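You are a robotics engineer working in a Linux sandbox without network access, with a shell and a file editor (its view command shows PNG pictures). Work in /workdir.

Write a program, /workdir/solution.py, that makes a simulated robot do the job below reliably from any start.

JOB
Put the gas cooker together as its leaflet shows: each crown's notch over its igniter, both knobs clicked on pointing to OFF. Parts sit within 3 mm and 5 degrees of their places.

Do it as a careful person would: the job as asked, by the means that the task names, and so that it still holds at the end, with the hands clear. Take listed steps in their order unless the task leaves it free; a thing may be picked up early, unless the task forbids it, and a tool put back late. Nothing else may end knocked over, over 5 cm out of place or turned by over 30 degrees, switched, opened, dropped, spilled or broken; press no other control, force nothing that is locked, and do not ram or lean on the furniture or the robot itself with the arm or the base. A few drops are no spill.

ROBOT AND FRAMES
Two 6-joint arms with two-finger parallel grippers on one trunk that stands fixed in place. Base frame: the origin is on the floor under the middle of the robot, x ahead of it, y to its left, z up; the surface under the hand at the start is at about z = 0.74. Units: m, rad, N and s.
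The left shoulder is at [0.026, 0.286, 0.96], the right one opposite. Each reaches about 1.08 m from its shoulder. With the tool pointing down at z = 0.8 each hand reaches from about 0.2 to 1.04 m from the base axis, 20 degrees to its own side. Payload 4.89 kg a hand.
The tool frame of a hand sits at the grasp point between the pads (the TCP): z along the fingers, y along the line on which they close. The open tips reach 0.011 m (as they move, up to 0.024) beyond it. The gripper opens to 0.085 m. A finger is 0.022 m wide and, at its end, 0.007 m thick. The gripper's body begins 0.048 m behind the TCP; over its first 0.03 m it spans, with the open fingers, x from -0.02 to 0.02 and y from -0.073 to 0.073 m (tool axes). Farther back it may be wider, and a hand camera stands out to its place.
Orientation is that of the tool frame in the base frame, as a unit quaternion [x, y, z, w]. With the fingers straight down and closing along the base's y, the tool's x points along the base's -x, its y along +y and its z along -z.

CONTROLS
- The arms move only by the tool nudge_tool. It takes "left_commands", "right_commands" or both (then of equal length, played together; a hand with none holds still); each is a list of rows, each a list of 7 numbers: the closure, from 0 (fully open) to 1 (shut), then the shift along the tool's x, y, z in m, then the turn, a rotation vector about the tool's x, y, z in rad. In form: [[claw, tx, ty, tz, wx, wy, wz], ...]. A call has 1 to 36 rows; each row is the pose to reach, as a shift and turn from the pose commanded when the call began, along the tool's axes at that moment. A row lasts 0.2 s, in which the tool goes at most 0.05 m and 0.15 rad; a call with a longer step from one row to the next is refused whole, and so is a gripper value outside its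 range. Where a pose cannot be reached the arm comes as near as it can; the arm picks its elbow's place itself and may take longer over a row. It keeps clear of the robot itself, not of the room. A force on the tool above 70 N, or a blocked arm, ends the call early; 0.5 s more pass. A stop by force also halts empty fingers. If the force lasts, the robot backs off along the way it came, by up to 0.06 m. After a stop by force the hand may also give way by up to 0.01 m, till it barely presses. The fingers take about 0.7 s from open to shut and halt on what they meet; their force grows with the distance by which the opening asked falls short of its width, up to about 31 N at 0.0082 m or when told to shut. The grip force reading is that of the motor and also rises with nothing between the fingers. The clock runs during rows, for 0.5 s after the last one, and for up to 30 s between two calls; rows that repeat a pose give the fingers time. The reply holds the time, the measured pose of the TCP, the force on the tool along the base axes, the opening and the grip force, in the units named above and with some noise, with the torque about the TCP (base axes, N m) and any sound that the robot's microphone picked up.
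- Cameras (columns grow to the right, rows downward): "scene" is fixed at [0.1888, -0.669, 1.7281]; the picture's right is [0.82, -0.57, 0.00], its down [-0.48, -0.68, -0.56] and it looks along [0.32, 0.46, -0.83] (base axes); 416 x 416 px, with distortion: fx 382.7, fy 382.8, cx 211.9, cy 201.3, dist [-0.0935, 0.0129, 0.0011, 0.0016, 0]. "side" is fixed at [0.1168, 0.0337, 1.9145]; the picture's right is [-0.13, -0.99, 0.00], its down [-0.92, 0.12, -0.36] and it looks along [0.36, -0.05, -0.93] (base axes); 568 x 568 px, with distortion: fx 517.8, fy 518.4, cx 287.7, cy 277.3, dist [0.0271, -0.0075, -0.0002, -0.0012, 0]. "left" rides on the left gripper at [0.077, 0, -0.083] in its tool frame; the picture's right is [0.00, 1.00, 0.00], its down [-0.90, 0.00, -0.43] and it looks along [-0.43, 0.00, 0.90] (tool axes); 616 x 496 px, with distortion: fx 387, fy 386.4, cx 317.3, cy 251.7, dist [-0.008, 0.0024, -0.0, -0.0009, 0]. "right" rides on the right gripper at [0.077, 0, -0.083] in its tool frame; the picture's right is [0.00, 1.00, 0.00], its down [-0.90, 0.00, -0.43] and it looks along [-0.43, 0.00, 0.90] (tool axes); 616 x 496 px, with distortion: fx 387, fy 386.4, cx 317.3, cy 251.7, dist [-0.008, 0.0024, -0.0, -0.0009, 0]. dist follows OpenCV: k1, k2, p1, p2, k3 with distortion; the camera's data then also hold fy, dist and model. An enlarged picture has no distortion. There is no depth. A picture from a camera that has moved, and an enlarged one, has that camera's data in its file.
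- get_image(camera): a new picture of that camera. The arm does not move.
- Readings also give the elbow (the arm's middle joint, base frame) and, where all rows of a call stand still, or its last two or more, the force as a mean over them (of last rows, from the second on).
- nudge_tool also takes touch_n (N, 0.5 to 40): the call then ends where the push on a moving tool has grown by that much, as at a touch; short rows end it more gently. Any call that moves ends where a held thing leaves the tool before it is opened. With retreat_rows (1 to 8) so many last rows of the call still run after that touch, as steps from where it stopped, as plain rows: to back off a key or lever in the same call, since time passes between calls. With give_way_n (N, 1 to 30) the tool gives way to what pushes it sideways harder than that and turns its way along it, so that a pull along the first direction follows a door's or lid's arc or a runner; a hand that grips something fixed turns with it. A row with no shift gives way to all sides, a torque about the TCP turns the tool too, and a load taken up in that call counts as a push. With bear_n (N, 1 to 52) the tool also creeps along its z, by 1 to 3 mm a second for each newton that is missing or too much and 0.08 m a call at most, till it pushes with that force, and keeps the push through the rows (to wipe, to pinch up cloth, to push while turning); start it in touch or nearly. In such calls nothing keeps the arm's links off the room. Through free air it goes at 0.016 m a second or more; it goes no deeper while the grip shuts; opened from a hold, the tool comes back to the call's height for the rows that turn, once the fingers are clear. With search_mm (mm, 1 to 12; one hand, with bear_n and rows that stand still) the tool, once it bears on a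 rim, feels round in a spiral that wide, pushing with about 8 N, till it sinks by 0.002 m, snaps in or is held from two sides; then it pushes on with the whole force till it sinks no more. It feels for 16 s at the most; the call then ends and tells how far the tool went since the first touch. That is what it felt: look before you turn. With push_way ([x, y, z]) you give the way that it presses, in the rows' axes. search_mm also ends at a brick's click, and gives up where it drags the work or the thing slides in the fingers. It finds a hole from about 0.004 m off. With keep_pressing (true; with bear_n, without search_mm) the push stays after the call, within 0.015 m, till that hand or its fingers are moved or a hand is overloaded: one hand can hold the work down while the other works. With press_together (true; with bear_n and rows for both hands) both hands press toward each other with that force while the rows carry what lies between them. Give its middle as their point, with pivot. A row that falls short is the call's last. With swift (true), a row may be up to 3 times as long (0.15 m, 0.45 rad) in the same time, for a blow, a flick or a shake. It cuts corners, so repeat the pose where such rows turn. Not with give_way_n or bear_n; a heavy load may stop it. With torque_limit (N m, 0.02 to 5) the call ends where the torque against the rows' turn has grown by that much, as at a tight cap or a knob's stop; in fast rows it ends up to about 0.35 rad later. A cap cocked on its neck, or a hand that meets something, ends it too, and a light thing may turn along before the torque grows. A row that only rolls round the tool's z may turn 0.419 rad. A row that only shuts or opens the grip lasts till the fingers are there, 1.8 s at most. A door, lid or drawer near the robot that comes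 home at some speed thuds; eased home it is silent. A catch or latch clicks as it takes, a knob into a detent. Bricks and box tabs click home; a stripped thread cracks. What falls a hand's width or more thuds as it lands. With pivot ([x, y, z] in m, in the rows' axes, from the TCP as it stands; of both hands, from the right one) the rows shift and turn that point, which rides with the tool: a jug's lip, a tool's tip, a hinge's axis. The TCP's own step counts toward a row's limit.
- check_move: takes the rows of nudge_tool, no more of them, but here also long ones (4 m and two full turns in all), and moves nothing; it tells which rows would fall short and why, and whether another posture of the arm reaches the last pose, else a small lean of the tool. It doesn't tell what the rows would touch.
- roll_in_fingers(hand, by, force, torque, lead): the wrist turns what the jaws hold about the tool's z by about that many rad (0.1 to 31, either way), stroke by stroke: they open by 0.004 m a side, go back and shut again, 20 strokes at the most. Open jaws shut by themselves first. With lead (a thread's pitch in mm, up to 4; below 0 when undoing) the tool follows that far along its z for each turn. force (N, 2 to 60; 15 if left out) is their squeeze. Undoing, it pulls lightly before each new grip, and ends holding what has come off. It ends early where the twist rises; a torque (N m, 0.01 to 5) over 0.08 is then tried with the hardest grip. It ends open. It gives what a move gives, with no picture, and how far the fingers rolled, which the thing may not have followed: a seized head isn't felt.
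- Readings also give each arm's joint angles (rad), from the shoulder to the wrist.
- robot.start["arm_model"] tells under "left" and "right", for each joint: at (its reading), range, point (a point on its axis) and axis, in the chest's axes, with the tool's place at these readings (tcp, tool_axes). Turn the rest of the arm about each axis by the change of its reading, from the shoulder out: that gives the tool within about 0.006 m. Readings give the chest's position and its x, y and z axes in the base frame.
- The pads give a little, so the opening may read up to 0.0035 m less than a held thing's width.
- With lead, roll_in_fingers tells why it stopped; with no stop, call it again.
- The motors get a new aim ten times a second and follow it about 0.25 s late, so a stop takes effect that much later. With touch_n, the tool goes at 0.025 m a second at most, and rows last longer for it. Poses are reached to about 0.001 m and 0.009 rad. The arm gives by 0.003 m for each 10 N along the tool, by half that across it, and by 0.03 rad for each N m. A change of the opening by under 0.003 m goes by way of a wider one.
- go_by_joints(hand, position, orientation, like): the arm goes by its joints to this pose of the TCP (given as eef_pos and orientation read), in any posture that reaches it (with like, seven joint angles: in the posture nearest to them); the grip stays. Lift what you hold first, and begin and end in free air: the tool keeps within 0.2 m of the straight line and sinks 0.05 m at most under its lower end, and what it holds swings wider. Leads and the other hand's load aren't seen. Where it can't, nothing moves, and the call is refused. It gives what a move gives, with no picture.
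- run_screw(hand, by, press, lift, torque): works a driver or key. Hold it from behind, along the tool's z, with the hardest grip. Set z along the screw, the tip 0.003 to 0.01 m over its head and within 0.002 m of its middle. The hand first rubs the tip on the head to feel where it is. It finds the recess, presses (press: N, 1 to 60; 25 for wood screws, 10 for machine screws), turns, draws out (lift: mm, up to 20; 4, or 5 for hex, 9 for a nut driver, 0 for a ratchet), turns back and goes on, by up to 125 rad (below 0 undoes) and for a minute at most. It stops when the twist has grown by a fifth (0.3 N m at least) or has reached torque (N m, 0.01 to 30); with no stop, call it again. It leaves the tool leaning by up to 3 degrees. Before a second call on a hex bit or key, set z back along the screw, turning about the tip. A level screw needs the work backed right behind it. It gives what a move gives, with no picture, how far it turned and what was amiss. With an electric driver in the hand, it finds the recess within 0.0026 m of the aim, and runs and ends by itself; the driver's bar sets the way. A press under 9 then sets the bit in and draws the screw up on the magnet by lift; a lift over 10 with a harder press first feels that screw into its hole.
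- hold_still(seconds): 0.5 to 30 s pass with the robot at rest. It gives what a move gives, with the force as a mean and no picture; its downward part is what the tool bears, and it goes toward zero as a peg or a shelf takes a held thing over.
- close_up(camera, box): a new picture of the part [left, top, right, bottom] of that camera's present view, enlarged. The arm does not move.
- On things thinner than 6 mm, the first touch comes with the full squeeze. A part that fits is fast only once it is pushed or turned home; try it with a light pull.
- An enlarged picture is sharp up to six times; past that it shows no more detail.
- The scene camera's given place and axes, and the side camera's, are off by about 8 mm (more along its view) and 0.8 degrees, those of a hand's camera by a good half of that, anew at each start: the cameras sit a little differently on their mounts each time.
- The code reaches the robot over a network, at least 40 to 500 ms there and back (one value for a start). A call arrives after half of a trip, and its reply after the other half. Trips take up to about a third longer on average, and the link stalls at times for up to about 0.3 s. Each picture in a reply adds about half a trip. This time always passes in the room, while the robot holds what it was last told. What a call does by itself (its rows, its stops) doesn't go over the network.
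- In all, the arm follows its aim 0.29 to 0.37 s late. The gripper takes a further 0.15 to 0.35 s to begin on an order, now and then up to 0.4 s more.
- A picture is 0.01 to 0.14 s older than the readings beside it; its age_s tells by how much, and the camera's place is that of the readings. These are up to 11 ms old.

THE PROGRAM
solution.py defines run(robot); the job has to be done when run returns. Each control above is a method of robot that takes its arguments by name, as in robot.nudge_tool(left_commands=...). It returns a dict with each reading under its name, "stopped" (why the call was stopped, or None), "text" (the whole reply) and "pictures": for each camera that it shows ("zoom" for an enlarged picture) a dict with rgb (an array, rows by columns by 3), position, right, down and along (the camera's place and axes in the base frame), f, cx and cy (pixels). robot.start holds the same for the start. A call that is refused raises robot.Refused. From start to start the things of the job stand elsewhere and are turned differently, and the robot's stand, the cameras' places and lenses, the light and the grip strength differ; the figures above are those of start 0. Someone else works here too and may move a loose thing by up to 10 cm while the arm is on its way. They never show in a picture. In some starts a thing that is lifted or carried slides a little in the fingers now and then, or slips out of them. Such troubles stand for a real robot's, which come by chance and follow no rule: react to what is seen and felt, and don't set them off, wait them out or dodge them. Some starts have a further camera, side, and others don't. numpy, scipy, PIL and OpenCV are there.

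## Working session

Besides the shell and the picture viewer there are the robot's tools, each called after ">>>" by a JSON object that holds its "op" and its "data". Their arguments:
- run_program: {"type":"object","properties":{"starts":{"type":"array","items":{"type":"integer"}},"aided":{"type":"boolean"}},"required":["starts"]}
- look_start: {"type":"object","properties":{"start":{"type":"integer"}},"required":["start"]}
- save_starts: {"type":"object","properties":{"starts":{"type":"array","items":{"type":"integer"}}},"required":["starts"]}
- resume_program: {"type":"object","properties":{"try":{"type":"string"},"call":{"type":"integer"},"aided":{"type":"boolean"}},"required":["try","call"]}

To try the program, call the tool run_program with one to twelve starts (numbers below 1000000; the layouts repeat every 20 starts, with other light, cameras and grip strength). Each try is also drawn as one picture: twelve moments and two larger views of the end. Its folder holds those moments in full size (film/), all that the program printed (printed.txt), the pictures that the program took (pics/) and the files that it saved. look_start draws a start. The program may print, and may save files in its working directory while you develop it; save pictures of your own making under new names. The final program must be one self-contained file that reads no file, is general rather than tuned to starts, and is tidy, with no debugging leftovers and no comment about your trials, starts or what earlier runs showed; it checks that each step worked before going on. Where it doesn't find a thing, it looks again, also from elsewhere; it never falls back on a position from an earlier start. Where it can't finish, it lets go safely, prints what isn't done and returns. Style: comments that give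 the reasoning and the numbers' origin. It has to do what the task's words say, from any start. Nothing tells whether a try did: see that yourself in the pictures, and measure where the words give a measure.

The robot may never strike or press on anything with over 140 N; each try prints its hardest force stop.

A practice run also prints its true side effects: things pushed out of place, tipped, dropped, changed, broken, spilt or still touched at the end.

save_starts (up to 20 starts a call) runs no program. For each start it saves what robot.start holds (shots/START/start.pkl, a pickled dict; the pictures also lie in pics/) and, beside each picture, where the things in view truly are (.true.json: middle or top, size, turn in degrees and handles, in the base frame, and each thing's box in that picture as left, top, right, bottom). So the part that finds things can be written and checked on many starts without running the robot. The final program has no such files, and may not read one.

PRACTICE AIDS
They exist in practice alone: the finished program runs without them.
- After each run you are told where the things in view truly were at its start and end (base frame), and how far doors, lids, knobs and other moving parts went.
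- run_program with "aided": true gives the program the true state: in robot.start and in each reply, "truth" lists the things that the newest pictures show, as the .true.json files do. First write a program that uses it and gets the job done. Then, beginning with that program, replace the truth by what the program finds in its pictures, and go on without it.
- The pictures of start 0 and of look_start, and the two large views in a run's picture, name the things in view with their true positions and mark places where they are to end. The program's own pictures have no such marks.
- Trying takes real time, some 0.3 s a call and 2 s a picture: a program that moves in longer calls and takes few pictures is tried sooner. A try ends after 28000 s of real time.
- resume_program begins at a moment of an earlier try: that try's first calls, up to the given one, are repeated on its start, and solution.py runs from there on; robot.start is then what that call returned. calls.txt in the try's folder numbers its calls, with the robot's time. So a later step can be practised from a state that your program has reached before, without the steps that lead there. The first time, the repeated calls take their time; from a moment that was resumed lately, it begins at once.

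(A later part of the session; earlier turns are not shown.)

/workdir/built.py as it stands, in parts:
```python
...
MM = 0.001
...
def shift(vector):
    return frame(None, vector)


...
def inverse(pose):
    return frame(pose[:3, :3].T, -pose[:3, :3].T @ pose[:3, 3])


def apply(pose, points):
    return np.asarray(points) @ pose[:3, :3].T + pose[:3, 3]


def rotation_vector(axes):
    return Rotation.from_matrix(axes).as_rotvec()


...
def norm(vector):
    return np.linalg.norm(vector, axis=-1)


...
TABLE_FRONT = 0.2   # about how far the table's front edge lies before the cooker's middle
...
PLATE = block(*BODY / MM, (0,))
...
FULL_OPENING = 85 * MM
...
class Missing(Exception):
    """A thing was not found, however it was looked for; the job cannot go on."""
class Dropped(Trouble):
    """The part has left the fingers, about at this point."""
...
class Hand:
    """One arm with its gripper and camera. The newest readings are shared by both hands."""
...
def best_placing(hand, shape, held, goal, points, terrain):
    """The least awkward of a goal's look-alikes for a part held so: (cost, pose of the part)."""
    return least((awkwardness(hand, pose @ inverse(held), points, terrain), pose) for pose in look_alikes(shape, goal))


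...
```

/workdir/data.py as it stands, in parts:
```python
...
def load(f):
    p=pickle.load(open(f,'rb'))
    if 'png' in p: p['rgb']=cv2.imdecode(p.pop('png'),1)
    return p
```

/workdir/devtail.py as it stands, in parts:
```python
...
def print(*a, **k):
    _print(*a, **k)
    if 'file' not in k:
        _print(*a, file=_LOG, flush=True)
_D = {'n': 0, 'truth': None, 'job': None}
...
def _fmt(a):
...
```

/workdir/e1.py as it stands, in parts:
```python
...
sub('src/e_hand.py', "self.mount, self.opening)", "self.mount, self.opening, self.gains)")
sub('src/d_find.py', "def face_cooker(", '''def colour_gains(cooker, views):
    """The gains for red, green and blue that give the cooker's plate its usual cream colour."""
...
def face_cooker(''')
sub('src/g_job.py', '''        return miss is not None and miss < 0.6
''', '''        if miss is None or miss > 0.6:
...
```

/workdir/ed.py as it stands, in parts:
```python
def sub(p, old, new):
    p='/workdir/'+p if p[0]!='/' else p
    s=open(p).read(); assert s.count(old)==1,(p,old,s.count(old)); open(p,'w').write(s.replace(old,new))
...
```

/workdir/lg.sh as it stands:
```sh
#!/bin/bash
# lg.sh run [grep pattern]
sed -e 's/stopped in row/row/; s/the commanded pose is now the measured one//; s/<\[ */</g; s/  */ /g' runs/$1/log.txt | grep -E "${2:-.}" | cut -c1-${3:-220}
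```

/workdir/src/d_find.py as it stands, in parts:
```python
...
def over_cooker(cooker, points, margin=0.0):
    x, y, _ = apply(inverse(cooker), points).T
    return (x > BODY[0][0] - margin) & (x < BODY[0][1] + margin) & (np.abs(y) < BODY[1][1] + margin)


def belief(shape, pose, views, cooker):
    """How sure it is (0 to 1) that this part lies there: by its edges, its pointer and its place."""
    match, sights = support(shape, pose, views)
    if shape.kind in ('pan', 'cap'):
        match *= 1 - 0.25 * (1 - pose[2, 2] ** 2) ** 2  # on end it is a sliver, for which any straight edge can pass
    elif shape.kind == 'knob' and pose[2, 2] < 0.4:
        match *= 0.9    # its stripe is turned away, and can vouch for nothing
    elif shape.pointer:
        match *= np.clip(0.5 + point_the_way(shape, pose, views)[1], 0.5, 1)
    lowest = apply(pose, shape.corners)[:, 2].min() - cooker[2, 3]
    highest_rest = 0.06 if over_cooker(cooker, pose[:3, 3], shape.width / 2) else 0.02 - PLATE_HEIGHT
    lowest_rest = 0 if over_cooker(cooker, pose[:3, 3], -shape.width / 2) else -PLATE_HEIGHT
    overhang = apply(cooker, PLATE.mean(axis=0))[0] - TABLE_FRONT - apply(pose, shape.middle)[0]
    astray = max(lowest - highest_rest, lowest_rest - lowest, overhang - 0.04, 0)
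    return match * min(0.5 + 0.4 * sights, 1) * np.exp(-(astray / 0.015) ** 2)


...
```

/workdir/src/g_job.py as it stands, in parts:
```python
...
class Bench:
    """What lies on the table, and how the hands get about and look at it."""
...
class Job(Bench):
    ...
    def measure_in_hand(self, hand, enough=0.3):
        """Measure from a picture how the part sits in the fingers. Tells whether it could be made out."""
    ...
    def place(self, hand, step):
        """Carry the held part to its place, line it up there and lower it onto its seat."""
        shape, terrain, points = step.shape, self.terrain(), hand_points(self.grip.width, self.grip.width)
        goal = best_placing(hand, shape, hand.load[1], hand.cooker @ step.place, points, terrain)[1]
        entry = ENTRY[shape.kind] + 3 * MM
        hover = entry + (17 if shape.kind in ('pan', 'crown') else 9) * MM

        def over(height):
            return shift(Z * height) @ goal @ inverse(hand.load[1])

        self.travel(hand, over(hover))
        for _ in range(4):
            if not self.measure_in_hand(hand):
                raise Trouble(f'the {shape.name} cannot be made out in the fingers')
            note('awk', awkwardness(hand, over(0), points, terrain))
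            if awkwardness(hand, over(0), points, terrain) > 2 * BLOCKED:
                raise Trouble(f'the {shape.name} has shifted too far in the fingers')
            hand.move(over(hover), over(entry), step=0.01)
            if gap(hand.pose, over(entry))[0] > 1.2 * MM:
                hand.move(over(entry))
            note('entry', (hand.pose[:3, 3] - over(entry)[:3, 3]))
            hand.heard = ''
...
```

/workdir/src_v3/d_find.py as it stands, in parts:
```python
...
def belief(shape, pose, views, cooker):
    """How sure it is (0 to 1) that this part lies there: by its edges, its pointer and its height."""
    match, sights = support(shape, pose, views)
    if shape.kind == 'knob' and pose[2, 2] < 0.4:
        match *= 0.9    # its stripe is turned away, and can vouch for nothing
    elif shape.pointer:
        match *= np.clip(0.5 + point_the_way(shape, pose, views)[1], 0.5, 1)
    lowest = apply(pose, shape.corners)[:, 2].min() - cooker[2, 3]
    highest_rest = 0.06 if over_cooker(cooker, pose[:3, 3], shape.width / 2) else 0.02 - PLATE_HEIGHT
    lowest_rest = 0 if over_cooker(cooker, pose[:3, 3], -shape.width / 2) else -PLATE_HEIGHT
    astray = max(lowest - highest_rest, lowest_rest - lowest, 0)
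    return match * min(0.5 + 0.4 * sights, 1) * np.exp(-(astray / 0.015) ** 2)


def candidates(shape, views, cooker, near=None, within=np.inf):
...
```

```bash
cd /workdir && ./lg.sh 024_start211 'cooker|grip |gripped|in hand|entry|lowered|check|sockets' 170 | sed -n 1,62p
```

```text
 [24 p9] cooker left <528.3 -69.7 800.3] tilt 0.0 yaw 0.3> [-2. 2.8 -7.7] 
 [24 p9] cooker right <527.8 -69.6 802.9] tilt 0.0 yaw -0.0> [ 5. -3.9 10.8] 
 [41 p17] grip large drip pan right 1.04 True <363.3 -457.8 748.3] tilt 0.0 yaw 0.0> <373.2 -401.6 777.1] tilt 159.0 yaw 170.0> 
 [45 p18] gripped 0.0043 0.0035 [-0. -0.9 0.1] 
 [48 p19] in hand large drip pan 0.655 <0.6 -41.3 46.8] tilt 156.9 yaw 170.7> <0. -43. 47.2] tilt 159.0 yaw 170.7> 
 [49 p19] entry [-0.5 0.7 0.4] 
 [50 p19] lowered TOUCH 0.0009 [-0.3 0.2 0.9] [0.5, 0.5, 0.4] 
 [54 p20] sockets 0.829 0.727 [0. 0. 0.] 
 [54 p20] check large drip pan 1 0.662 1 True 0.579 
 [59 p22] grip small drip pan left 8.85 True <396.5 354.2 746.3] tilt 0.0 yaw -0.0> <387.7 303.8 775.1] tilt 159.0 yaw 170.0> 
 [63 p23] gripped 0.0044 0.0035 [ 0.3 0.7 -0.6] 
 [66 p24] in hand small drip pan 0.663 <0.2 36. 46.3] tilt 157.0 yaw 170.8> <-0.3 37.4 45.7] tilt 159.0 yaw 170.7> 
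 [67 p24] entry [-0.1 -0.9 -0.7] 
 [68 p24] lowered TOUCH 0.0186 [-0.2 -0.7 18.6] [-2.1, 1.1, -0.6] 
 [70 p25] in hand small drip pan 0.687 <0.2 36.9 48.7] tilt 156.4 yaw 171.1> <0.2 36. 46.3] tilt 157.0 yaw 170.8> 
 [71 p25] entry [-0.1 0.1 -1.1] 
 [72 p25] lowered None -0.000122 [ 0.3 -0.3 -0.1] [0.2, 1.8, 3.1] 
 [76 p26] sockets 0.859 0.712 [-0.8 -0.3 -0. ] 
 [76 p26] check small drip pan 1 0.676 1 True 0.543 
 [81 p28] grip large crown right 0.791 True <519. -419.6 749. ] tilt 0.0 yaw 25.5> <519. -419.6 780.9] tilt 180.0 yaw -164.5> 
 [85 p29] gripped 0.0581 0.058 [-0.3 -0.5 -0.1] 
 [88 p30] in hand large crown 0.699 <0.1 0.1 31.6] tilt 179.5 yaw 170.5> <0.3 -0. 32. ] tilt 180.0 yaw 170.0> 
 [89 p30] entry [-0.5 -0.2 0.7] 
 [90 p30] lowered TOUCH 3.25e-05 [ 0.7 -0.6 0. ] [-0.1, 0.1, 0.2] 
 [95 p31] sockets 0.782 0.711 [0.3 0.1 0. ] 
 [95 p31] check large crown 1 0.768 1 True 0.34 
 [100 p33] grip small crown left 2.04 False <327.9 176. 742.6] tilt 35.3 yaw 59.3> <321. 165.1 772.6] tilt 173.2 yaw -111.2> 
 [104 p34] gripped 0.046 0.046 [0. 0.3 0.8] 
 [113 p36] grip small crown left 0.594 True <408.3 200. 745.2] tilt 0.0 yaw 4.5> <408.3 200. 779.5] tilt 180.0 yaw -175.5> 
 [118 p37] gripped 0.0454 0.046 [-0.2 -0.5 0.4] 
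 [122 p38] in hand small crown 0.727 <0.4 0.2 33. ] tilt 179.6 yaw -179.5> <0.2 0. 33.9] tilt 180.0 yaw 180.0> 
 [123 p38] entry [ 0.4 0.7 -0.9] 
 [124 p38] lowered TOUCH 0.000103 [-0.7 -0.5 0.1] [-0.4, -0.1, -0.1] 
 [129 p39] sockets 0.858 0.717 [-0.2 -0. -0. ] 
 [129 p39] check small crown 1 0.835 1 True 0.55 
 [134 p41] grip large cap right 0.778 True <684.5 -118.3 742.8] tilt 0.0 yaw -0.0> <684.5 -118.3 769.3] tilt 180.0 yaw 180.0> 
 [138 p42] gripped 0.0587 0.059 [-0.3 -1.4 -0.3] 
 [141 p43] in hand large cap 0.662 <-0.1 0.4 26.9] tilt 180.0 yaw 180.0> <0.3 0. 26.8] tilt 180.0 yaw 180.0> 
 [143 p43] entry [-0.3 0.2 -0. ] 
 [144 p43] lowered TOUCH 0.000986 [0.8 0.1 1. ] [0.2, 0.4, -0.2] 
 [148 p44] sockets 0.822 0.715 [-0.1 -0.2 0. ] 
 [148 p44] check large cap 1 0.785 1 True 0.313 
 [153 p46] grip small cap left 2.08 True <689.2 -14.7 740.4] tilt 0.0 yaw -0.0> <689.2 -14.7 769.4] tilt 180.0 yaw 180.0> 
 [157 p47] gripped 0.0463 0.047 [ 1.7 0.5 -0.6] 
 [160 p48] in hand small cap 0.792 <-1.7 0.4 30.4] tilt 180.0 yaw 180.0> <-1.7 0. 29.5] tilt 180.0 yaw 180.0> 
 [162 p48] entry [ 1.2 -0.1 -1. ] 
 [163 p48] lowered TOUCH 0.00544 [0.6 0.5 5.4] [-0.9, -0.5, -0.7] 
 [165 p49] in hand small cap 0.789 <-1.6 0.4 30.4] tilt 180.0 yaw 180.0> <-1.7 0.4 30.4] tilt 180.0 yaw 180.0> 
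 [166 p49] entry [ 0.1 0. -0.9] 
 [167 p49] lowered TOUCH 0.00497 [0.2 0. 5. ] [0.5, -0.4, -1.2] 
 [169 p50] in hand small cap 0.798 <-1.6 0.4 30.4] tilt 180.0 yaw 180.0> <-1.6 0.4 30.4] tilt 180.0 yaw 180.0> 
 [170 p50] entry [-0.8 0.3 -0.3] 
 [171 p50] lowered TOUCH 0.00472 [ 0. -0.2 4.7] [-1.1, 0.6, -0.5] 
 [173 p51] in hand small cap 0.792 <-1.7 0.4 30.4] tilt 180.0 yaw 180.0> <-1.6 0.4 30.4] tilt 180.0 yaw 180.0> 
 [174 p51] entry [ 0.2 0.6 -0.2] 
 [175 p51] lowered None 0.000671 [ 0.1 -0.1 0.7] [-1.0, 0.7, 3.6] 
 [179 p52] sockets 0.868 0.72 [-0.8 -0.1 -0. ] 
 [179 p52] check small cap 1 0.735 1 True 0.33 
 [183 p54] grip grid left 0.18 True <595.2 356.8 742.3] tilt 2.5 yaw 17.8> <610.3 316.6 809.1] tilt 177.5 yaw 107.8> 
 [188 p55] gripped 0.0057 0.0055 [-0.5 0. 0.4] 
 [191 p56] in hand grid 0.662 <42.7 -0. 67.5] tilt 177.4 yaw 89.8> <45.5 0. 65. ] tilt 180.0 yaw 90.0> 
 [193 p56] entry [0.1 0. 0.7] 
```

```bash
cd /workdir && python3 - <<'E'
from ed import *
sub('src/d_find.py','''    overhang = apply(cooker, PLATE.mean(axis=0))[0] - TABLE_FRONT - apply(pose, shape.middle)[0]
    astray = max(lowest - highest_rest, lowest_rest - lowest, overhang - 0.04, 0)
''','''    astray = max(lowest - highest_rest, lowest_rest - lowest, 0)
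    if apply(pose, shape.middle)[0] < apply(cooker, PLATE.mean(axis=0))[0] - TABLE_FRONT - 0.04:
        match *= 0.75   # more likely something on the floor
''')
sub('src/g_job.py','''        goal = best_placing(hand, shape, hand.load[1], hand.cooker @ step.place, points, terrain)[1]
''','''        seat = goal = best_placing(hand, shape, hand.load[1], hand.cooker @ step.place, points, terrain)[1]
''')
sub('src/g_job.py','''        for _ in range(4):
            if not self.measure_in_hand(hand):
''','''        # The play is about 1 mm, and so is the arm's scatter. After two misses the aim itself is in doubt.
        for aside in (0, 0, X, Y, -X, -Y):
            goal = shift(aside * np.full(3, MM)) @ seat
            if not self.measure_in_hand(hand):
''')
E
cat > dev_slip.py <<'E'


# ---- stress: let go in mid-carry, at the height and speed of a real slip ----
_RATE = {'pan': 0.4, 'crown': 0.5, 'cap': 0.55, 'grid': 0.35, 'knob': 0.6}
_S = {'rng': None, 'armed': False, 'count': 0}
_play1 = Hand.play
def _slip_play(self, poses, **options):
    if not (_S['armed'] and self.load and len(poses) > 5 and not options):
        return _play1(self, poses, **options)
    _S['armed'] = False
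    k = int(_S['rng'].integers(1, len(poses) - 1))
    start = self.pose; back = inverse(start)
    wide = float(np.clip(1 - (self.opening + 0.02) / FULL_OPENING, 0, 1))
    poses = poses[:k + 4]
    rows = [[float(v) for v in (self.closure if i < k else wide, *(back @ p)[:3, 3], *rotation_vector((back @ p)[:3, :3]))] for i, p in enumerate(poses)]
    _D['calls'] += 1
    self.readings.update(self.robot.nudge_tool(**{self.name + '_commands': rows}))
    (shape, held), self.load = self.load, None
    first, last = (apply(tool @ held, shape.middle) for tool in (start, self.pose))
    print('DROP', shape.name, k, len(poses), _fmt(self.pose @ held), file=_LOG)
    self.closure = max(wide, 0.01)
    raise Dropped(shape, last + (first - last) * min(0.06 / (norm(first - last) + 1e-9), 1))
Hand.play = _slip_play
_travel1 = Bench.travel
def _slip_travel(self, hand, target):
    if _S['rng'] is None:
        _S['rng'] = np.random.default_rng(int(hand.robot.start['pictures']['left']['rgb'].sum()) % 2 ** 31)
    _S['armed'] = bool(hand.load) and _S['count'] < 9 and _S['rng'].random() < _RATE[hand.load[0].kind] * (1 if over_cooker(self.cooker, target[:3, 3]) else 0.3)
    _S['count'] += _S['armed']
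    try:
        _travel1(self, hand, target)
    finally:
        _S['armed'] = False
Bench.travel = _slip_travel
_find1 = Bench.find
def _slip_find(self, shape, lead, near):
    if self.surveys > 9:
        raise Missing('too many surveys (development limit)')
    return _find1(self, shape, lead, near)
Bench.find = _slip_find
E
./mk.sh dev_slip.py
```

```text
2098 solution.py
```

>>> {"op": "run_program", "data": {"starts": [312,313,314,315,316,317,318,319], "aided": true}}

```text
start 312: the program ran to its end; ended at 853 s after 423 calls; force stops 0; side effects: none; picture: runs/027_start312/film.png
truly, at the start (base frame, m): cooker body middle [0.654, -0.07, 0.788], turned -90.0 degrees; large drip pan middle [0.595, -0.504, 0.756], turned 27.0 degrees; large burner crown middle [0.49, -0.329, 0.76], turned -60.0 degrees; large cooker ring cap middle [0.639, -0.317, 0.756], turned -90.0 degrees; square cooker grid middle [0.782, -0.495, 0.772], turned -10.0 degrees; small drip pan middle [0.535, 0.383, 0.756], turned -162.0 degrees; small burner crown middle [0.84, 0.118, 0.752], turned -27.0 degrees; small cooker ring cap middle [0.639, 0.177, 0.756], turned -90.0 degrees; square cooker grid middle [0.752, 0.387, 0.772], turned 64.0 degrees; gas knob middle [0.831, -0.099, 0.754], turned 134.0 degrees; gas knob middle [0.72, 0.182, 0.762], turned -51.0 degrees; parts board middle [0.654, 0.262, 0.744], turned -90.0 degrees; parts board middle [0.654, -0.402, 0.744], turned -90.0 degrees
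truly, at the end (base frame, m): cooker body middle [0.654, -0.07, 0.788], turned -90.0 degrees; large drip pan middle [0.679, 0.022, 0.81], turned 74.0 degrees; large burner crown middle [0.678, 0.022, 0.826], turned -180.0 degrees; large cooker ring cap middle [0.678, 0.023, 0.839], turned -2.0 degrees; square cooker grid middle [0.678, -0.162, 0.83], turned -90.0 degrees; small drip pan middle [0.678, -0.161, 0.81], turned -145.0 degrees; small burner crown middle [0.678, -0.162, 0.826], turned -180.0 degrees; small cooker ring cap middle [0.678, -0.162, 0.839], turned -58.0 degrees; square cooker grid middle [0.678, 0.022, 0.83], turned 0.0 degrees; gas knob middle [0.555, -0.162, 0.818], turned -90.0 degrees; gas knob middle [0.555, 0.022, 0.818], turned -90.0 degrees; parts board middle [0.654, 0.262, 0.744], turned -90.0 degrees; parts board middle [0.654, -0.402, 0.744], turned -90.0 degrees
Trouble: the small drip pan slipped out of the fingers.
Trouble: the large crown slipped out of the fingers.
Trouble: the large crown slipped out of the fingers.
Trouble: the small crown slipped out of the fingers.
Trouble: the small crown slipped out of the fingers.
Trouble: the small crown slipped out of the fingers.
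Trouble: the large cap slipped out of the fingers.
Trouble: the large cap slipped out of the fingers.
Trouble: the small cap slipped out of the fingers.
The cooker is put together.

start 313: the program ran to its end; ended at 1060 s after 570 calls; force stops 0; side effects: none; picture: runs/027_start313/film.png
truly, at the start (base frame, m): cooker body middle [0.504, -0.07, 0.788], turned -90.0 degrees; large drip pan middle [0.389, -0.487, 0.756], turned -123.0 degrees; large burner crown middle [0.327, -0.328, 0.756], turned -97.0 degrees; large cooker ring cap middle [0.489, -0.317, 0.756], turned -90.0 degrees; square cooker grid middle [0.64, -0.496, 0.772], turned -58.0 degrees; small drip pan middle [0.416, 0.393, 0.756], turned 113.0 degrees; small burner crown middle [0.301, -0.122, 0.752], turned -169.0 degrees; small cooker ring cap middle [0.538, 0.158, 0.756], turned 88.0 degrees; square cooker grid middle [0.594, 0.385, 0.772], turned 72.0 degrees; gas knob middle [0.569, -0.335, 0.762], turned 38.0 degrees; gas knob middle [0.692, 0.228, 0.762], turned -134.0 degrees; parts board middle [0.532, 0.266, 0.744], turned -91.0 degrees; parts board middle [0.504, -0.402, 0.744], turned -90.0 degrees; gas cooker leaflet middle [0.819, -0.104, 0.873], turned -95.0 degrees
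truly, at the end (base frame, m): cooker body middle [0.504, -0.07, 0.788], turned -90.0 degrees; large drip pan middle [0.528, 0.023, 0.81], turned -55.0 degrees; large burner crown middle [0.529, 0.022, 0.826], turned -180.0 degrees; large cooker ring cap middle [0.529, 0.023, 0.839], turned 0.0 degrees; square cooker grid middle [0.64, -0.496, 0.772], turned -58.0 degrees; small drip pan middle [0.528, -0.162, 0.81], turned 82.0 degrees; small burner crown middle [0.528, -0.162, 0.826], turned -180.0 degrees; small cooker ring cap middle [0.529, 0.023, 0.855], turned 137.0 degrees; square cooker grid middle [0.594, 0.385, 0.772], turned 72.0 degrees; gas knob middle [0.569, -0.335, 0.762], turned 38.0 degrees; gas knob middle [0.692, 0.228, 0.762], turned -134.0 degrees; parts board middle [0.504, -0.402, 0.744], turned -90.0 degrees; parts board middle [0.532, 0.266, 0.744], turned -91.0 degrees
Trouble: the large drip pan slipped out of the fingers.
Trouble: the fingers did not get down to the large drip pan.
Trouble: the small drip pan slipped out of the fingers.
Trouble: the small drip pan is no longer where it was seen.
Trouble: the small drip pan slipped out of the fingers.
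Trouble: the small cap slipped out of the fingers.
Trouble: the fingers did not close on the small cap as expected.
Trouble: the small cap is no longer where it was seen.
Trouble: the small cap is no longer where it was seen.
Trouble: the small cap is no longer where it was seen.
Trouble: the small cap is no longer where it was seen.
Stopped: too many surveys (development limit).
Not done: small cap, grid of the large burner, grid of the small burner, knob of the large burner, knob of the small burner.

start 314: the program ran to its end; ended at 931 s after 484 calls; force stops 0; side effects: none; picture: runs/027_start314/film.png
truly, at the start (base frame, m): cooker body middle [0.554, -0.07, 0.788], turned -90.0 degrees; large drip pan middle [0.434, -0.532, 0.756], turned -38.0 degrees; large burner crown middle [0.421, -0.388, 0.76], turned 28.0 degrees; large cooker ring cap middle [0.556, -0.355, 0.756], turned -172.0 degrees; square cooker grid middle [0.671, -0.491, 0.772], turned -86.0 degrees; small drip pan middle [0.454, 0.383, 0.756], turned -60.0 degrees; small burner crown middle [0.453, 0.205, 0.76], turned -100.0 degrees; small cooker ring cap middle [0.58, 0.239, 0.756], turned -2.0 degrees; square cooker grid middle [0.642, 0.377, 0.772], turned -122.0 degrees; gas knob middle [0.671, -0.347, 0.762], turned 86.0 degrees; gas knob middle [0.733, -0.051, 0.754], turned 6.0 degrees; parts board middle [0.567, 0.264, 0.744], turned -90.0 degrees; parts board middle [0.554, -0.414, 0.744], turned -86.0 degrees
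truly, at the end (base frame, m): cooker body middle [0.554, -0.07, 0.788], turned -90.0 degrees; large drip pan middle [0.578, 0.022, 0.81], turned 10.0 degrees; large burner crown middle [0.578, 0.022, 0.826], turned -180.0 degrees; large cooker ring cap middle [0.579, 0.022, 0.839], turned -34.0 degrees; square cooker grid middle [0.578, -0.162, 0.83], turned -90.0 degrees; small drip pan middle [0.578, -0.161, 0.81], turned -105.0 degrees; small burner crown middle [0.578, -0.162, 0.826], turned 180.0 degrees; small cooker ring cap middle [0.578, -0.162, 0.839], turned -31.0 degrees; square cooker grid middle [0.577, 0.023, 0.83], turned 0.0 degrees; gas knob middle [0.455, -0.162, 0.818], turned -91.0 degrees; gas knob middle [0.455, 0.022, 0.818], turned -90.0 degrees; parts board middle [0.554, -0.414, 0.744], turned -86.0 degrees; parts board middle [0.567, 0.265, 0.744], turned -90.0 degrees
Trouble: the large drip pan slipped out of the fingers.
Trouble: the large crown slipped out of the fingers.
Trouble: the large cap slipped out of the fingers.
Trouble: the large cap slipped out of the fingers.
Trouble: the small cap slipped out of the fingers.
Trouble: the grid slipped out of the fingers.
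Trouble: the knob slipped out of the fingers.
The grid is in the way.
Trouble: the grid slipped out of the fingers.
Trouble: the grid slipped out of the fingers.
Trouble: the grid slipped out of the fingers.
The cooker is put together.

start 315: the program ran to its end; ended at 868 s after 439 calls; force stops 0; side effects: none; picture: runs/027_start315/film.png
truly, at the start (base frame, m): cooker body middle [0.55, 0.062, 0.788], turned 180.0 degrees; large drip pan middle [0.441, -0.431, 0.756], turned 102.0 degrees; large burner crown middle [0.431, -0.232, 0.76], turned -36.0 degrees; large cooker ring cap middle [0.539, -0.217, 0.756], turned -90.0 degrees; square cooker grid middle [0.692, -0.336, 0.776], turned -42.0 degrees; small drip pan middle [0.474, 0.474, 0.756], turned -178.0 degrees; small burner crown middle [0.491, 0.362, 0.76], turned -66.0 degrees; small cooker ring cap middle [0.497, 0.25, 0.756], turned -156.0 degrees; square cooker grid middle [0.7, 0.418, 0.772], turned -98.0 degrees; gas knob middle [0.512, -0.112, 0.754], turned -82.0 degrees; gas knob middle [0.694, 0.286, 0.762], turned 132.0 degrees; parts board middle [0.561, 0.364, 0.744], turned -91.0 degrees; parts board middle [0.554, -0.302, 0.744], turned -90.0 degrees; gas cooker leaflet middle [0.862, 0.014, 0.873], turned -90.0 degrees
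truly, at the end (base frame, m): cooker body middle [0.55, 0.062, 0.788], turned 180.0 degrees; large drip pan middle [0.641, 0.039, 0.81], turned 146.0 degrees; large burner crown middle [0.642, 0.038, 0.826], turned 90.0 degrees; large cooker ring cap middle [0.643, 0.039, 0.839], turned -74.0 degrees; square cooker grid middle [0.641, 0.037, 0.83], turned -90.0 degrees; small drip pan middle [0.458, 0.039, 0.81], turned 122.0 degrees; small burner crown middle [0.458, 0.038, 0.826], turned 90.0 degrees; small cooker ring cap middle [0.458, 0.039, 0.839], turned -111.0 degrees; square cooker grid middle [0.458, 0.038, 0.83], turned -90.0 degrees; gas knob middle [0.505, -0.072, 0.754], turned -98.0 degrees; gas knob middle [0.642, 0.161, 0.818], turned -180.0 degrees; parts board middle [0.554, -0.302, 0.744], turned -90.0 degrees; parts board middle [0.561, 0.364, 0.744], turned -91.0 degrees
Trouble: the small crown slipped out of the fingers.
Trouble: the large cap slipped out of the fingers.
Trouble: the grid slipped out of the fingers.
Trouble: the knob slipped out of the fingers.
Trouble: the knob slipped out of the fingers.
Trouble: the fingers cannot get at the knob.
Trouble: the fingers cannot get at the knob.
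Trouble: the fingers cannot get at the knob.
Trouble: the fingers cannot get at the knob.
Trouble: the fingers cannot get at the knob.
Trouble: the fingers cannot get at the knob.
Trouble: the fingers cannot get at the knob.
Trouble: the fingers cannot get at the knob.
Trouble: the fingers cannot get at the knob.
Trouble: the fingers cannot get at the knob.
Trouble: the fingers cannot get at the knob.
Trouble: the fingers cannot get at the knob.
Trouble: the fingers cannot get at the knob.
Trouble: the fingers cannot get at the knob.
Trouble: the fingers cannot get at the knob.
Trouble: the fingers cannot get at the knob.
Trouble: the fingers cannot get at the knob.
Trouble: the fingers cannot get at the knob.
Trouble: the fingers cannot get at the knob.
Trouble: the fingers cannot get at the knob.
Trouble: the fingers cannot get at the knob.
Trouble: the fingers cannot get at the knob.
Trouble: the fingers cannot get at the knob.
Trouble: the fingers cannot get at the knob.
Trouble: the fingers cannot get at the knob.
Trouble: the fingers cannot get at the knob.
Trouble: the fingers cannot get at the knob.
Trouble: the fingers cannot get at the knob.
Trouble: the fingers cannot get at the knob.
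Trouble: the fingers cannot get at the knob.
Trouble: the fingers cannot get at the knob.
Trouble: the fingers cannot get at the knob.
Trouble: the fingers cannot get at the knob.
Trouble: the fingers cannot get at the knob.
Trouble: the fingers cannot get at the knob.
Trouble: the fingers cannot get at the knob.
Not done: knob of the small burner.

start 316: the program ran to its end; ended at 336 s after 193 calls; force stops 0; side effects: cooker crown large on the floor; picture: runs/027_start316/film.png
truly, at the start (base frame, m): cooker body middle [0.556, -0.068, 0.788], turned 8.0 degrees; large drip pan middle [0.477, -0.473, 0.756], turned -113.0 degrees; large burner crown middle [0.425, -0.328, 0.76], turned -124.0 degrees; large cooker ring cap middle [0.57, -0.315, 0.756], turned -92.0 degrees; square cooker grid middle [0.705, -0.521, 0.772], turned -168.0 degrees; small drip pan middle [0.417, 0.422, 0.756], turned -127.0 degrees; small burner crown middle [0.612, 0.178, 0.76], turned 62.0 degrees; small cooker ring cap middle [0.403, 0.307, 0.756], turned -156.0 degrees; square cooker grid middle [0.664, 0.344, 0.772], turned -96.0 degrees; gas knob middle [0.711, -0.312, 0.762], turned -171.0 degrees; gas knob middle [0.519, 0.358, 0.762], turned -73.0 degrees; parts board middle [0.583, -0.401, 0.744], turned -92.0 degrees; parts board middle [0.557, 0.298, 0.744], turned -96.0 degrees; gas cooker leaflet middle [0.877, -0.061, 0.873], turned -90.0 degrees
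truly, at the end (base frame, m): cooker body middle [0.556, -0.068, 0.788], turned 8.0 degrees; large drip pan middle [0.461, -0.058, 0.81], turned -45.0 degrees; large burner crown middle [-0.425, -0.294, 0.012], turned -82.0 degrees; large cooker ring cap middle [0.57, -0.315, 0.756], turned -92.0 degrees; square cooker grid middle [0.705, -0.521, 0.772], turned -168.0 degrees; small drip pan middle [0.644, -0.032, 0.81], turned 166.0 degrees; small burner crown middle [0.612, 0.178, 0.76], turned 62.0 degrees; small cooker ring cap middle [0.403, 0.307, 0.756], turned -156.0 degrees; square cooker grid middle [0.664, 0.344, 0.772], turned -96.0 degrees; gas knob middle [0.711, -0.312, 0.762], turned -171.0 degrees; gas knob middle [0.519, 0.358, 0.762], turned -73.0 degrees; parts board middle [0.557, 0.298, 0.744], turned -96.0 degrees; parts board middle [0.583, -0.401, 0.744], turned -92.0 degrees
Trouble: the large crown slipped out of the fingers.
Trouble: the large crown slipped out of the fingers.
Trouble: the large crown slipped out of the fingers.
Stopped: the large crown was not found.
Not done: large crown, small crown, large cap, small cap, grid of the large burner, grid of the small burner, knob of the large burner, knob of the small burner.

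start 317: the program ran to its end; ended at 1060 s after 575 calls; force stops 0; side effects: none; picture: runs/027_start317/film.png
truly, at the start (base frame, m): cooker body middle [0.554, -0.07, 0.788], turned -90.0 degrees; large drip pan middle [0.413, -0.479, 0.756], turned 81.0 degrees; large burner crown middle [0.528, -0.482, 0.76], turned 63.0 degrees; large cooker ring cap middle [0.385, -0.365, 0.753], turned 142.0 degrees; square cooker grid middle [0.7, -0.499, 0.772], turned 142.0 degrees; small drip pan middle [0.504, 0.387, 0.756], turned -73.0 degrees; small burner crown middle [0.466, 0.2, 0.76], turned -11.0 degrees; small cooker ring cap middle [0.562, 0.175, 0.756], turned -39.0 degrees; square cooker grid middle [0.676, 0.385, 0.772], turned -96.0 degrees; gas knob middle [0.672, -0.327, 0.762], turned -13.0 degrees; gas knob middle [0.635, 0.207, 0.762], turned 97.0 degrees; parts board middle [0.546, 0.27, 0.744], turned -91.0 degrees; parts board middle [0.557, -0.426, 0.744], turned -93.0 degrees; gas cooker leaflet middle [0.866, -0.044, 0.873], turned -91.0 degrees
truly, at the end (base frame, m): cooker body middle [0.554, -0.07, 0.788], turned -90.0 degrees; large drip pan middle [0.578, 0.021, 0.81], turned 114.0 degrees; large burner crown middle [0.578, 0.022, 0.826], turned 180.0 degrees; large cooker ring cap middle [0.577, 0.022, 0.839], turned -171.0 degrees; square cooker grid middle [0.578, -0.162, 0.83], turned 90.0 degrees; small drip pan middle [0.578, -0.162, 0.81], turned -118.0 degrees; small burner crown middle [0.578, -0.162, 0.826], turned 180.0 degrees; small cooker ring cap middle [0.579, -0.162, 0.839], turned 10.0 degrees; square cooker grid middle [0.578, 0.022, 0.83], turned 0.0 degrees; gas knob middle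 [0.455, -0.162, 0.818], turned -90.0 degrees; gas knob middle [0.455, 0.022, 0.818], turned -90.0 degrees; parts board middle [0.547, 0.268, 0.744], turned -91.0 degrees; parts board middle [0.557, -0.425, 0.744], turned -93.0 degrees
Trouble: the large drip pan slipped out of the fingers.
Trouble: the large crown slipped out of the fingers.
Trouble: the small crown slipped out of the fingers.
Trouble: the small crown is no longer where it was seen.
Trouble: the small crown slipped out of the fingers.
Trouble: the small crown slipped out of the fingers.
Trouble: the small crown slipped out of the fingers.
Trouble: the small crown slipped out of the fingers.
Trouble: the small crown slipped out of the fingers.
Trouble: the small cap slipped out of the fingers.
Trouble: the grid slipped out of the fingers.
Trouble: the knob slipped out of the fingers.
The cooker is put together.

start 318: the program ran to its end; ended at 1742 s after 810 calls; force stops 0; side effects: cooker knob large on the floor; picture: runs/027_start318/film.png
truly, at the start (base frame, m): cooker body middle [0.604, 0.03, 0.788], turned -90.0 degrees; large drip pan middle [0.478, -0.466, 0.755], turned -20.0 degrees; large burner crown middle [0.478, -0.256, 0.76], turned -137.0 degrees; large cooker ring cap middle [0.612, -0.401, 0.756], turned -171.0 degrees; square cooker grid middle [0.758, -0.36, 0.772], turned 175.0 degrees; small drip pan middle [0.477, 0.503, 0.755], turned 39.0 degrees; small burner crown middle [0.495, 0.306, 0.76], turned -110.0 degrees; small cooker ring cap middle [0.73, 0.274, 0.756], turned 89.0 degrees; square cooker grid middle [0.731, 0.483, 0.772], turned 135.0 degrees; gas knob middle [0.425, -0.115, 0.754], turned -165.0 degrees; gas knob middle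 [0.553, 0.399, 0.762], turned -174.0 degrees; parts board middle [0.611, 0.371, 0.744], turned -87.0 degrees; parts board middle [0.598, -0.326, 0.744], turned -82.0 degrees
truly, at the end (base frame, m): cooker body middle [0.604, 0.03, 0.788], turned -90.0 degrees; large drip pan middle [0.627, 0.122, 0.81], turned 39.0 degrees; large burner crown middle [0.629, 0.122, 0.826], turned 180.0 degrees; large cooker ring cap middle [0.629, 0.122, 0.839], turned -126.0 degrees; square cooker grid middle [0.686, -0.289, 0.776], turned 180.0 degrees; small drip pan middle [0.629, -0.062, 0.81], turned -18.0 degrees; small burner crown middle [0.628, -0.062, 0.826], turned 180.0 degrees; small cooker ring cap middle [0.628, -0.062, 0.839], turned 90.0 degrees; square cooker grid middle [0.637, 0.35, 0.776], turned 10.0 degrees; gas knob middle [0.717, 0.206, 0.014], turned 122.0 degrees; gas knob middle [0.505, 0.122, 0.818], turned -90.0 degrees; parts board middle [0.598, -0.326, 0.744], turned -82.0 degrees; parts board middle [0.611, 0.371, 0.744], turned -87.0 degrees
Trouble: the large drip pan slipped out of the fingers.
Trouble: the small drip pan slipped out of the fingers.
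Trouble: the small drip pan slipped out of the fingers.
Trouble: the small cap slipped out of the fingers.
Trouble: the small cap slipped out of the fingers.
Trouble: the knob slipped out of the fingers.
The grid is in the way.
The grid is in the way.
Trouble: the fingers cannot get at the knob.
Trouble: the fingers cannot get at the knob.
Stopped: too many surveys (development limit).
Not done: grid of the large burner, grid of the small burner, knob of the small burner.

start 319: the program ran to its end; ended at 658 s after 353 calls; force stops 0; side effects: none; picture: runs/027_start319/film.png
truly, at the start (base frame, m): cooker body middle [0.604, -0.07, 0.788], turned -90.0 degrees; large drip pan middle [0.519, -0.508, 0.756], turned 19.0 degrees; large burner crown middle [0.494, -0.317, 0.76], turned -145.0 degrees; large cooker ring cap middle [0.589, -0.317, 0.756], turned -90.0 degrees; square cooker grid middle [0.738, -0.451, 0.772], turned 78.0 degrees; small drip pan middle [0.523, 0.385, 0.756], turned -141.0 degrees; small burner crown middle [0.447, 0.172, 0.76], turned 168.0 degrees; small cooker ring cap middle [0.589, 0.177, 0.756], turned -90.0 degrees; square cooker grid middle [0.702, 0.389, 0.772], turned -143.0 degrees; gas knob middle [0.776, -0.288, 0.76], turned 1.0 degrees; gas knob middle [0.753, 0.257, 0.762], turned 3.0 degrees; parts board middle [0.604, -0.402, 0.744], turned -90.0 degrees; parts board middle [0.604, 0.262, 0.744], turned -90.0 degrees; gas cooker leaflet middle [0.936, -0.108, 0.873], turned -91.0 degrees
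truly, at the end (base frame, m): cooker body middle [0.604, -0.07, 0.788], turned -90.0 degrees; large drip pan middle [0.629, 0.023, 0.81], turned 65.0 degrees; large burner crown middle [0.628, 0.022, 0.826], turned 180.0 degrees; large cooker ring cap middle [0.629, 0.022, 0.839], turned 0.0 degrees; square cooker grid middle [0.629, -0.163, 0.83], turned 90.0 degrees; small drip pan middle [0.627, -0.161, 0.81], turned -179.0 degrees; small burner crown middle [0.628, -0.162, 0.826], turned 180.0 degrees; small cooker ring cap middle [0.628, -0.161, 0.839], turned 68.0 degrees; square cooker grid middle [0.628, 0.022, 0.83], turned -180.0 degrees; gas knob middle [0.505, -0.162, 0.818], turned -88.0 degrees; gas knob middle [0.505, 0.022, 0.818], turned -90.0 degrees; parts board middle [0.604, -0.402, 0.744], turned -90.0 degrees; parts board middle [0.604, 0.262, 0.744], turned -90.0 degrees
Trouble: the small drip pan slipped out of the fingers.
Trouble: the large crown slipped out of the fingers.
Trouble: the small cap slipped out of the fingers.
Trouble: the small cap slipped out of the fingers.
Trouble: the small cap slipped out of the fingers.
The cooker is put together.
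```

```bash
cd /workdir; ls; wc -l src/*; cat mk.sh; cat devtail.py
```

```text
__pycache__
ba.py
ba2.py
built.py
cal007.pkl
cases.py
data.py
dbg.py
dev_film.py
dev_flip.py
dev_plan.py
dev_resume.py
dev_scatter.py
dev_slip.py
dev_stress.py
devtail.py
e1.py
ed.py
ex1.py
ex2.py
ex3.py
ex4.py
ex5.py
he0.npy
lg.sh
lib0.py
meas.py
mk.sh
mkres.py
mont.py
pics
runs
scan.py
shelf.py
shots
solution.py
src
src_v1
src_v2
src_v3
start0
t1.py
t10.py
t11.py
t12.py
t13.py
t14.py
t15.py
t16.py
t17.py
t18.py
t19.py
t2.py
t20.py
t21.py
t22.py
t23.py
t24.py
t25.py
t26.py
t27.py
t28.py
t29.py
t3.py
t30.py
t31.py
t32.py
t33.py
t34.py
t35.py
t4.py
t5.py
t6.py
t7.py
t8.py
t9.py
truthlib.py
tumble_dev.py
v
   111 src/a_geometry.py
   170 src/b_shapes.py
   275 src/c_view.py
   348 src/d_find.py
   146 src/e_hand.py
   252 src/f_plan.py
   678 src/g_job.py
  1980 total
#!/bin/bash
cd /workdir; cat src/*.py devtail.py "$@" > solution.py; python3 -m py_compile solution.py && wc -l solution.py


# ---- development only ----
import pickle as _pk, time as _tm
np.set_printoptions(precision=1, suppress=True, linewidth=200)
_LOG = open('log.txt', 'w')
_print = print
def print(*a, **k):
    _print(*a, **k)
    if 'file' not in k:
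        _print(*a, file=_LOG, flush=True)
_D = {'n': 0, 'truth': None, 'job': None}
_NAMES = {'large drip pan': 'large drip pan', 'small drip pan': 'small drip pan', 'large crown': 'large burner crown', 'small crown': 'small burner crown',
          'large cap': 'large cooker ring cap', 'small cap': 'small cooker ring cap', 'grid': 'square cooker grid', 'knob': 'gas knob'}


def _fmt(a):
    if isinstance(a, np.ndarray) and a.shape == (4, 4):
        return '<%s tilt %.1f yaw %.1f>' % (a[:3, 3] * 1000, tilt_of(a) / DEG, yaw_of(a) / DEG)
    if isinstance(a, np.ndarray) and a.shape == (3,) and np.abs(a).max() < 1.2:
        return str(a * 1000)
    if isinstance(a, (float, np.floating)):
        return '%.3g' % a
    if isinstance(a, tuple):
        return '(' + ' '.join(map(_fmt, a)) + ')'
    if isinstance(a, str) and 'as much as' in a:
        return 'TOUCH'
    return str(a)


def note(*a, view=None, pose=None, shape=None):
    extra = ''
    if view is not None and getattr(view, 'truth', None):
        ts = [t for t in view.truth if t['name'] == _NAMES[shape.name]]
        if ts:
            m = apply(pose, shape.middle)
            t = min(ts, key=lambda t: norm(t['centre'] - m))
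            extra = ' | vs truth %s tilt %.1f/%s yaw %.1f' % ((m - t['centre']) * 1000, tilt_of(pose) / DEG, t['tilt'],
                                                          wrap(yaw_of(pose) - (t['yaw'] + 90 * (shape.kind == 'knob')) * DEG, shape.period) / DEG if shape.period else 0)
    print('  [%d p%d]' % (_D.get('calls', 0), _D['n'] - 1), *map(_fmt, a), extra, flush=True, file=_LOG)


_look = Hand.look
def _dev_look(self):
    rep = self.robot.get_image(camera=self.name)
    _D['calls'] = _D.get('calls', 0) + 1
    p = rep['pictures'][self.name]
    v = View(p, self.pose, self.mount, self.opening, self.gains)
    v.truth = rep.get('truth')
    _pk.dump({**{k: x for k, x in p.items() if k != 'rgb'}, 'png': cv2.imencode('.png', p['rgb'])[1], 'tool': self.pose, 'mount': self.mount, 'w': self.opening,
              'hand': self.name, 'gains': self.gains, 'cooker': self.cooker, 'truth': v.truth, 'load': self.load and (self.load[0].name, self.load[1])}, open('v%03d.pkl' % _D['n'], 'wb'))
    _D['n'] += 1
    return v
Hand.look = _dev_look
_play = Hand.play
def _dev_play(self, poses, **options):
    _D['calls'] = _D.get('calls', 0) + 1
    try:
        return _play(self, poses, **options)
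    finally:
        r = self.readings
        other = {k: r.pop(k) for k in list(r) if not k.startswith(('left', 'right', 'chest')) and k not in ('pictures', 'truth', 'text', 't', 'stopped', 'arm_model')}
        other = {k: v for k, v in other.items() if not k.startswith(('stopped in', 'hardest', 'stops so', 'row '))}
        if other or (r['stopped'] and 'as much as' not in r['stopped']):
            note('call', self.name, r['stopped'], other, self.pose, self.reading('wrist_force'))
Hand.play = _dev_play
_fc = Bench.find_cooker
def _dev_fc(self):
    out = _fc(self)
    for h in self.hands:
        note('cooker', h.name, h.cooker, h.mount[:3, 3])
    return out
Bench.find_cooker = _dev_fc
_sv = Bench.survey
def _dev_sv(self, shapes, views=()):
    _sv(self, shapes, views)
    note('survey', '; '.join(s.name + ' ' + ' '.join('%.2f@%d,%d' % (p.sure, *(p.middle[:2] * 1000)) for p in self.loose if p.shape is s and p.sure > 0.3) for s in shapes))
Bench.survey = _dev_sv
```

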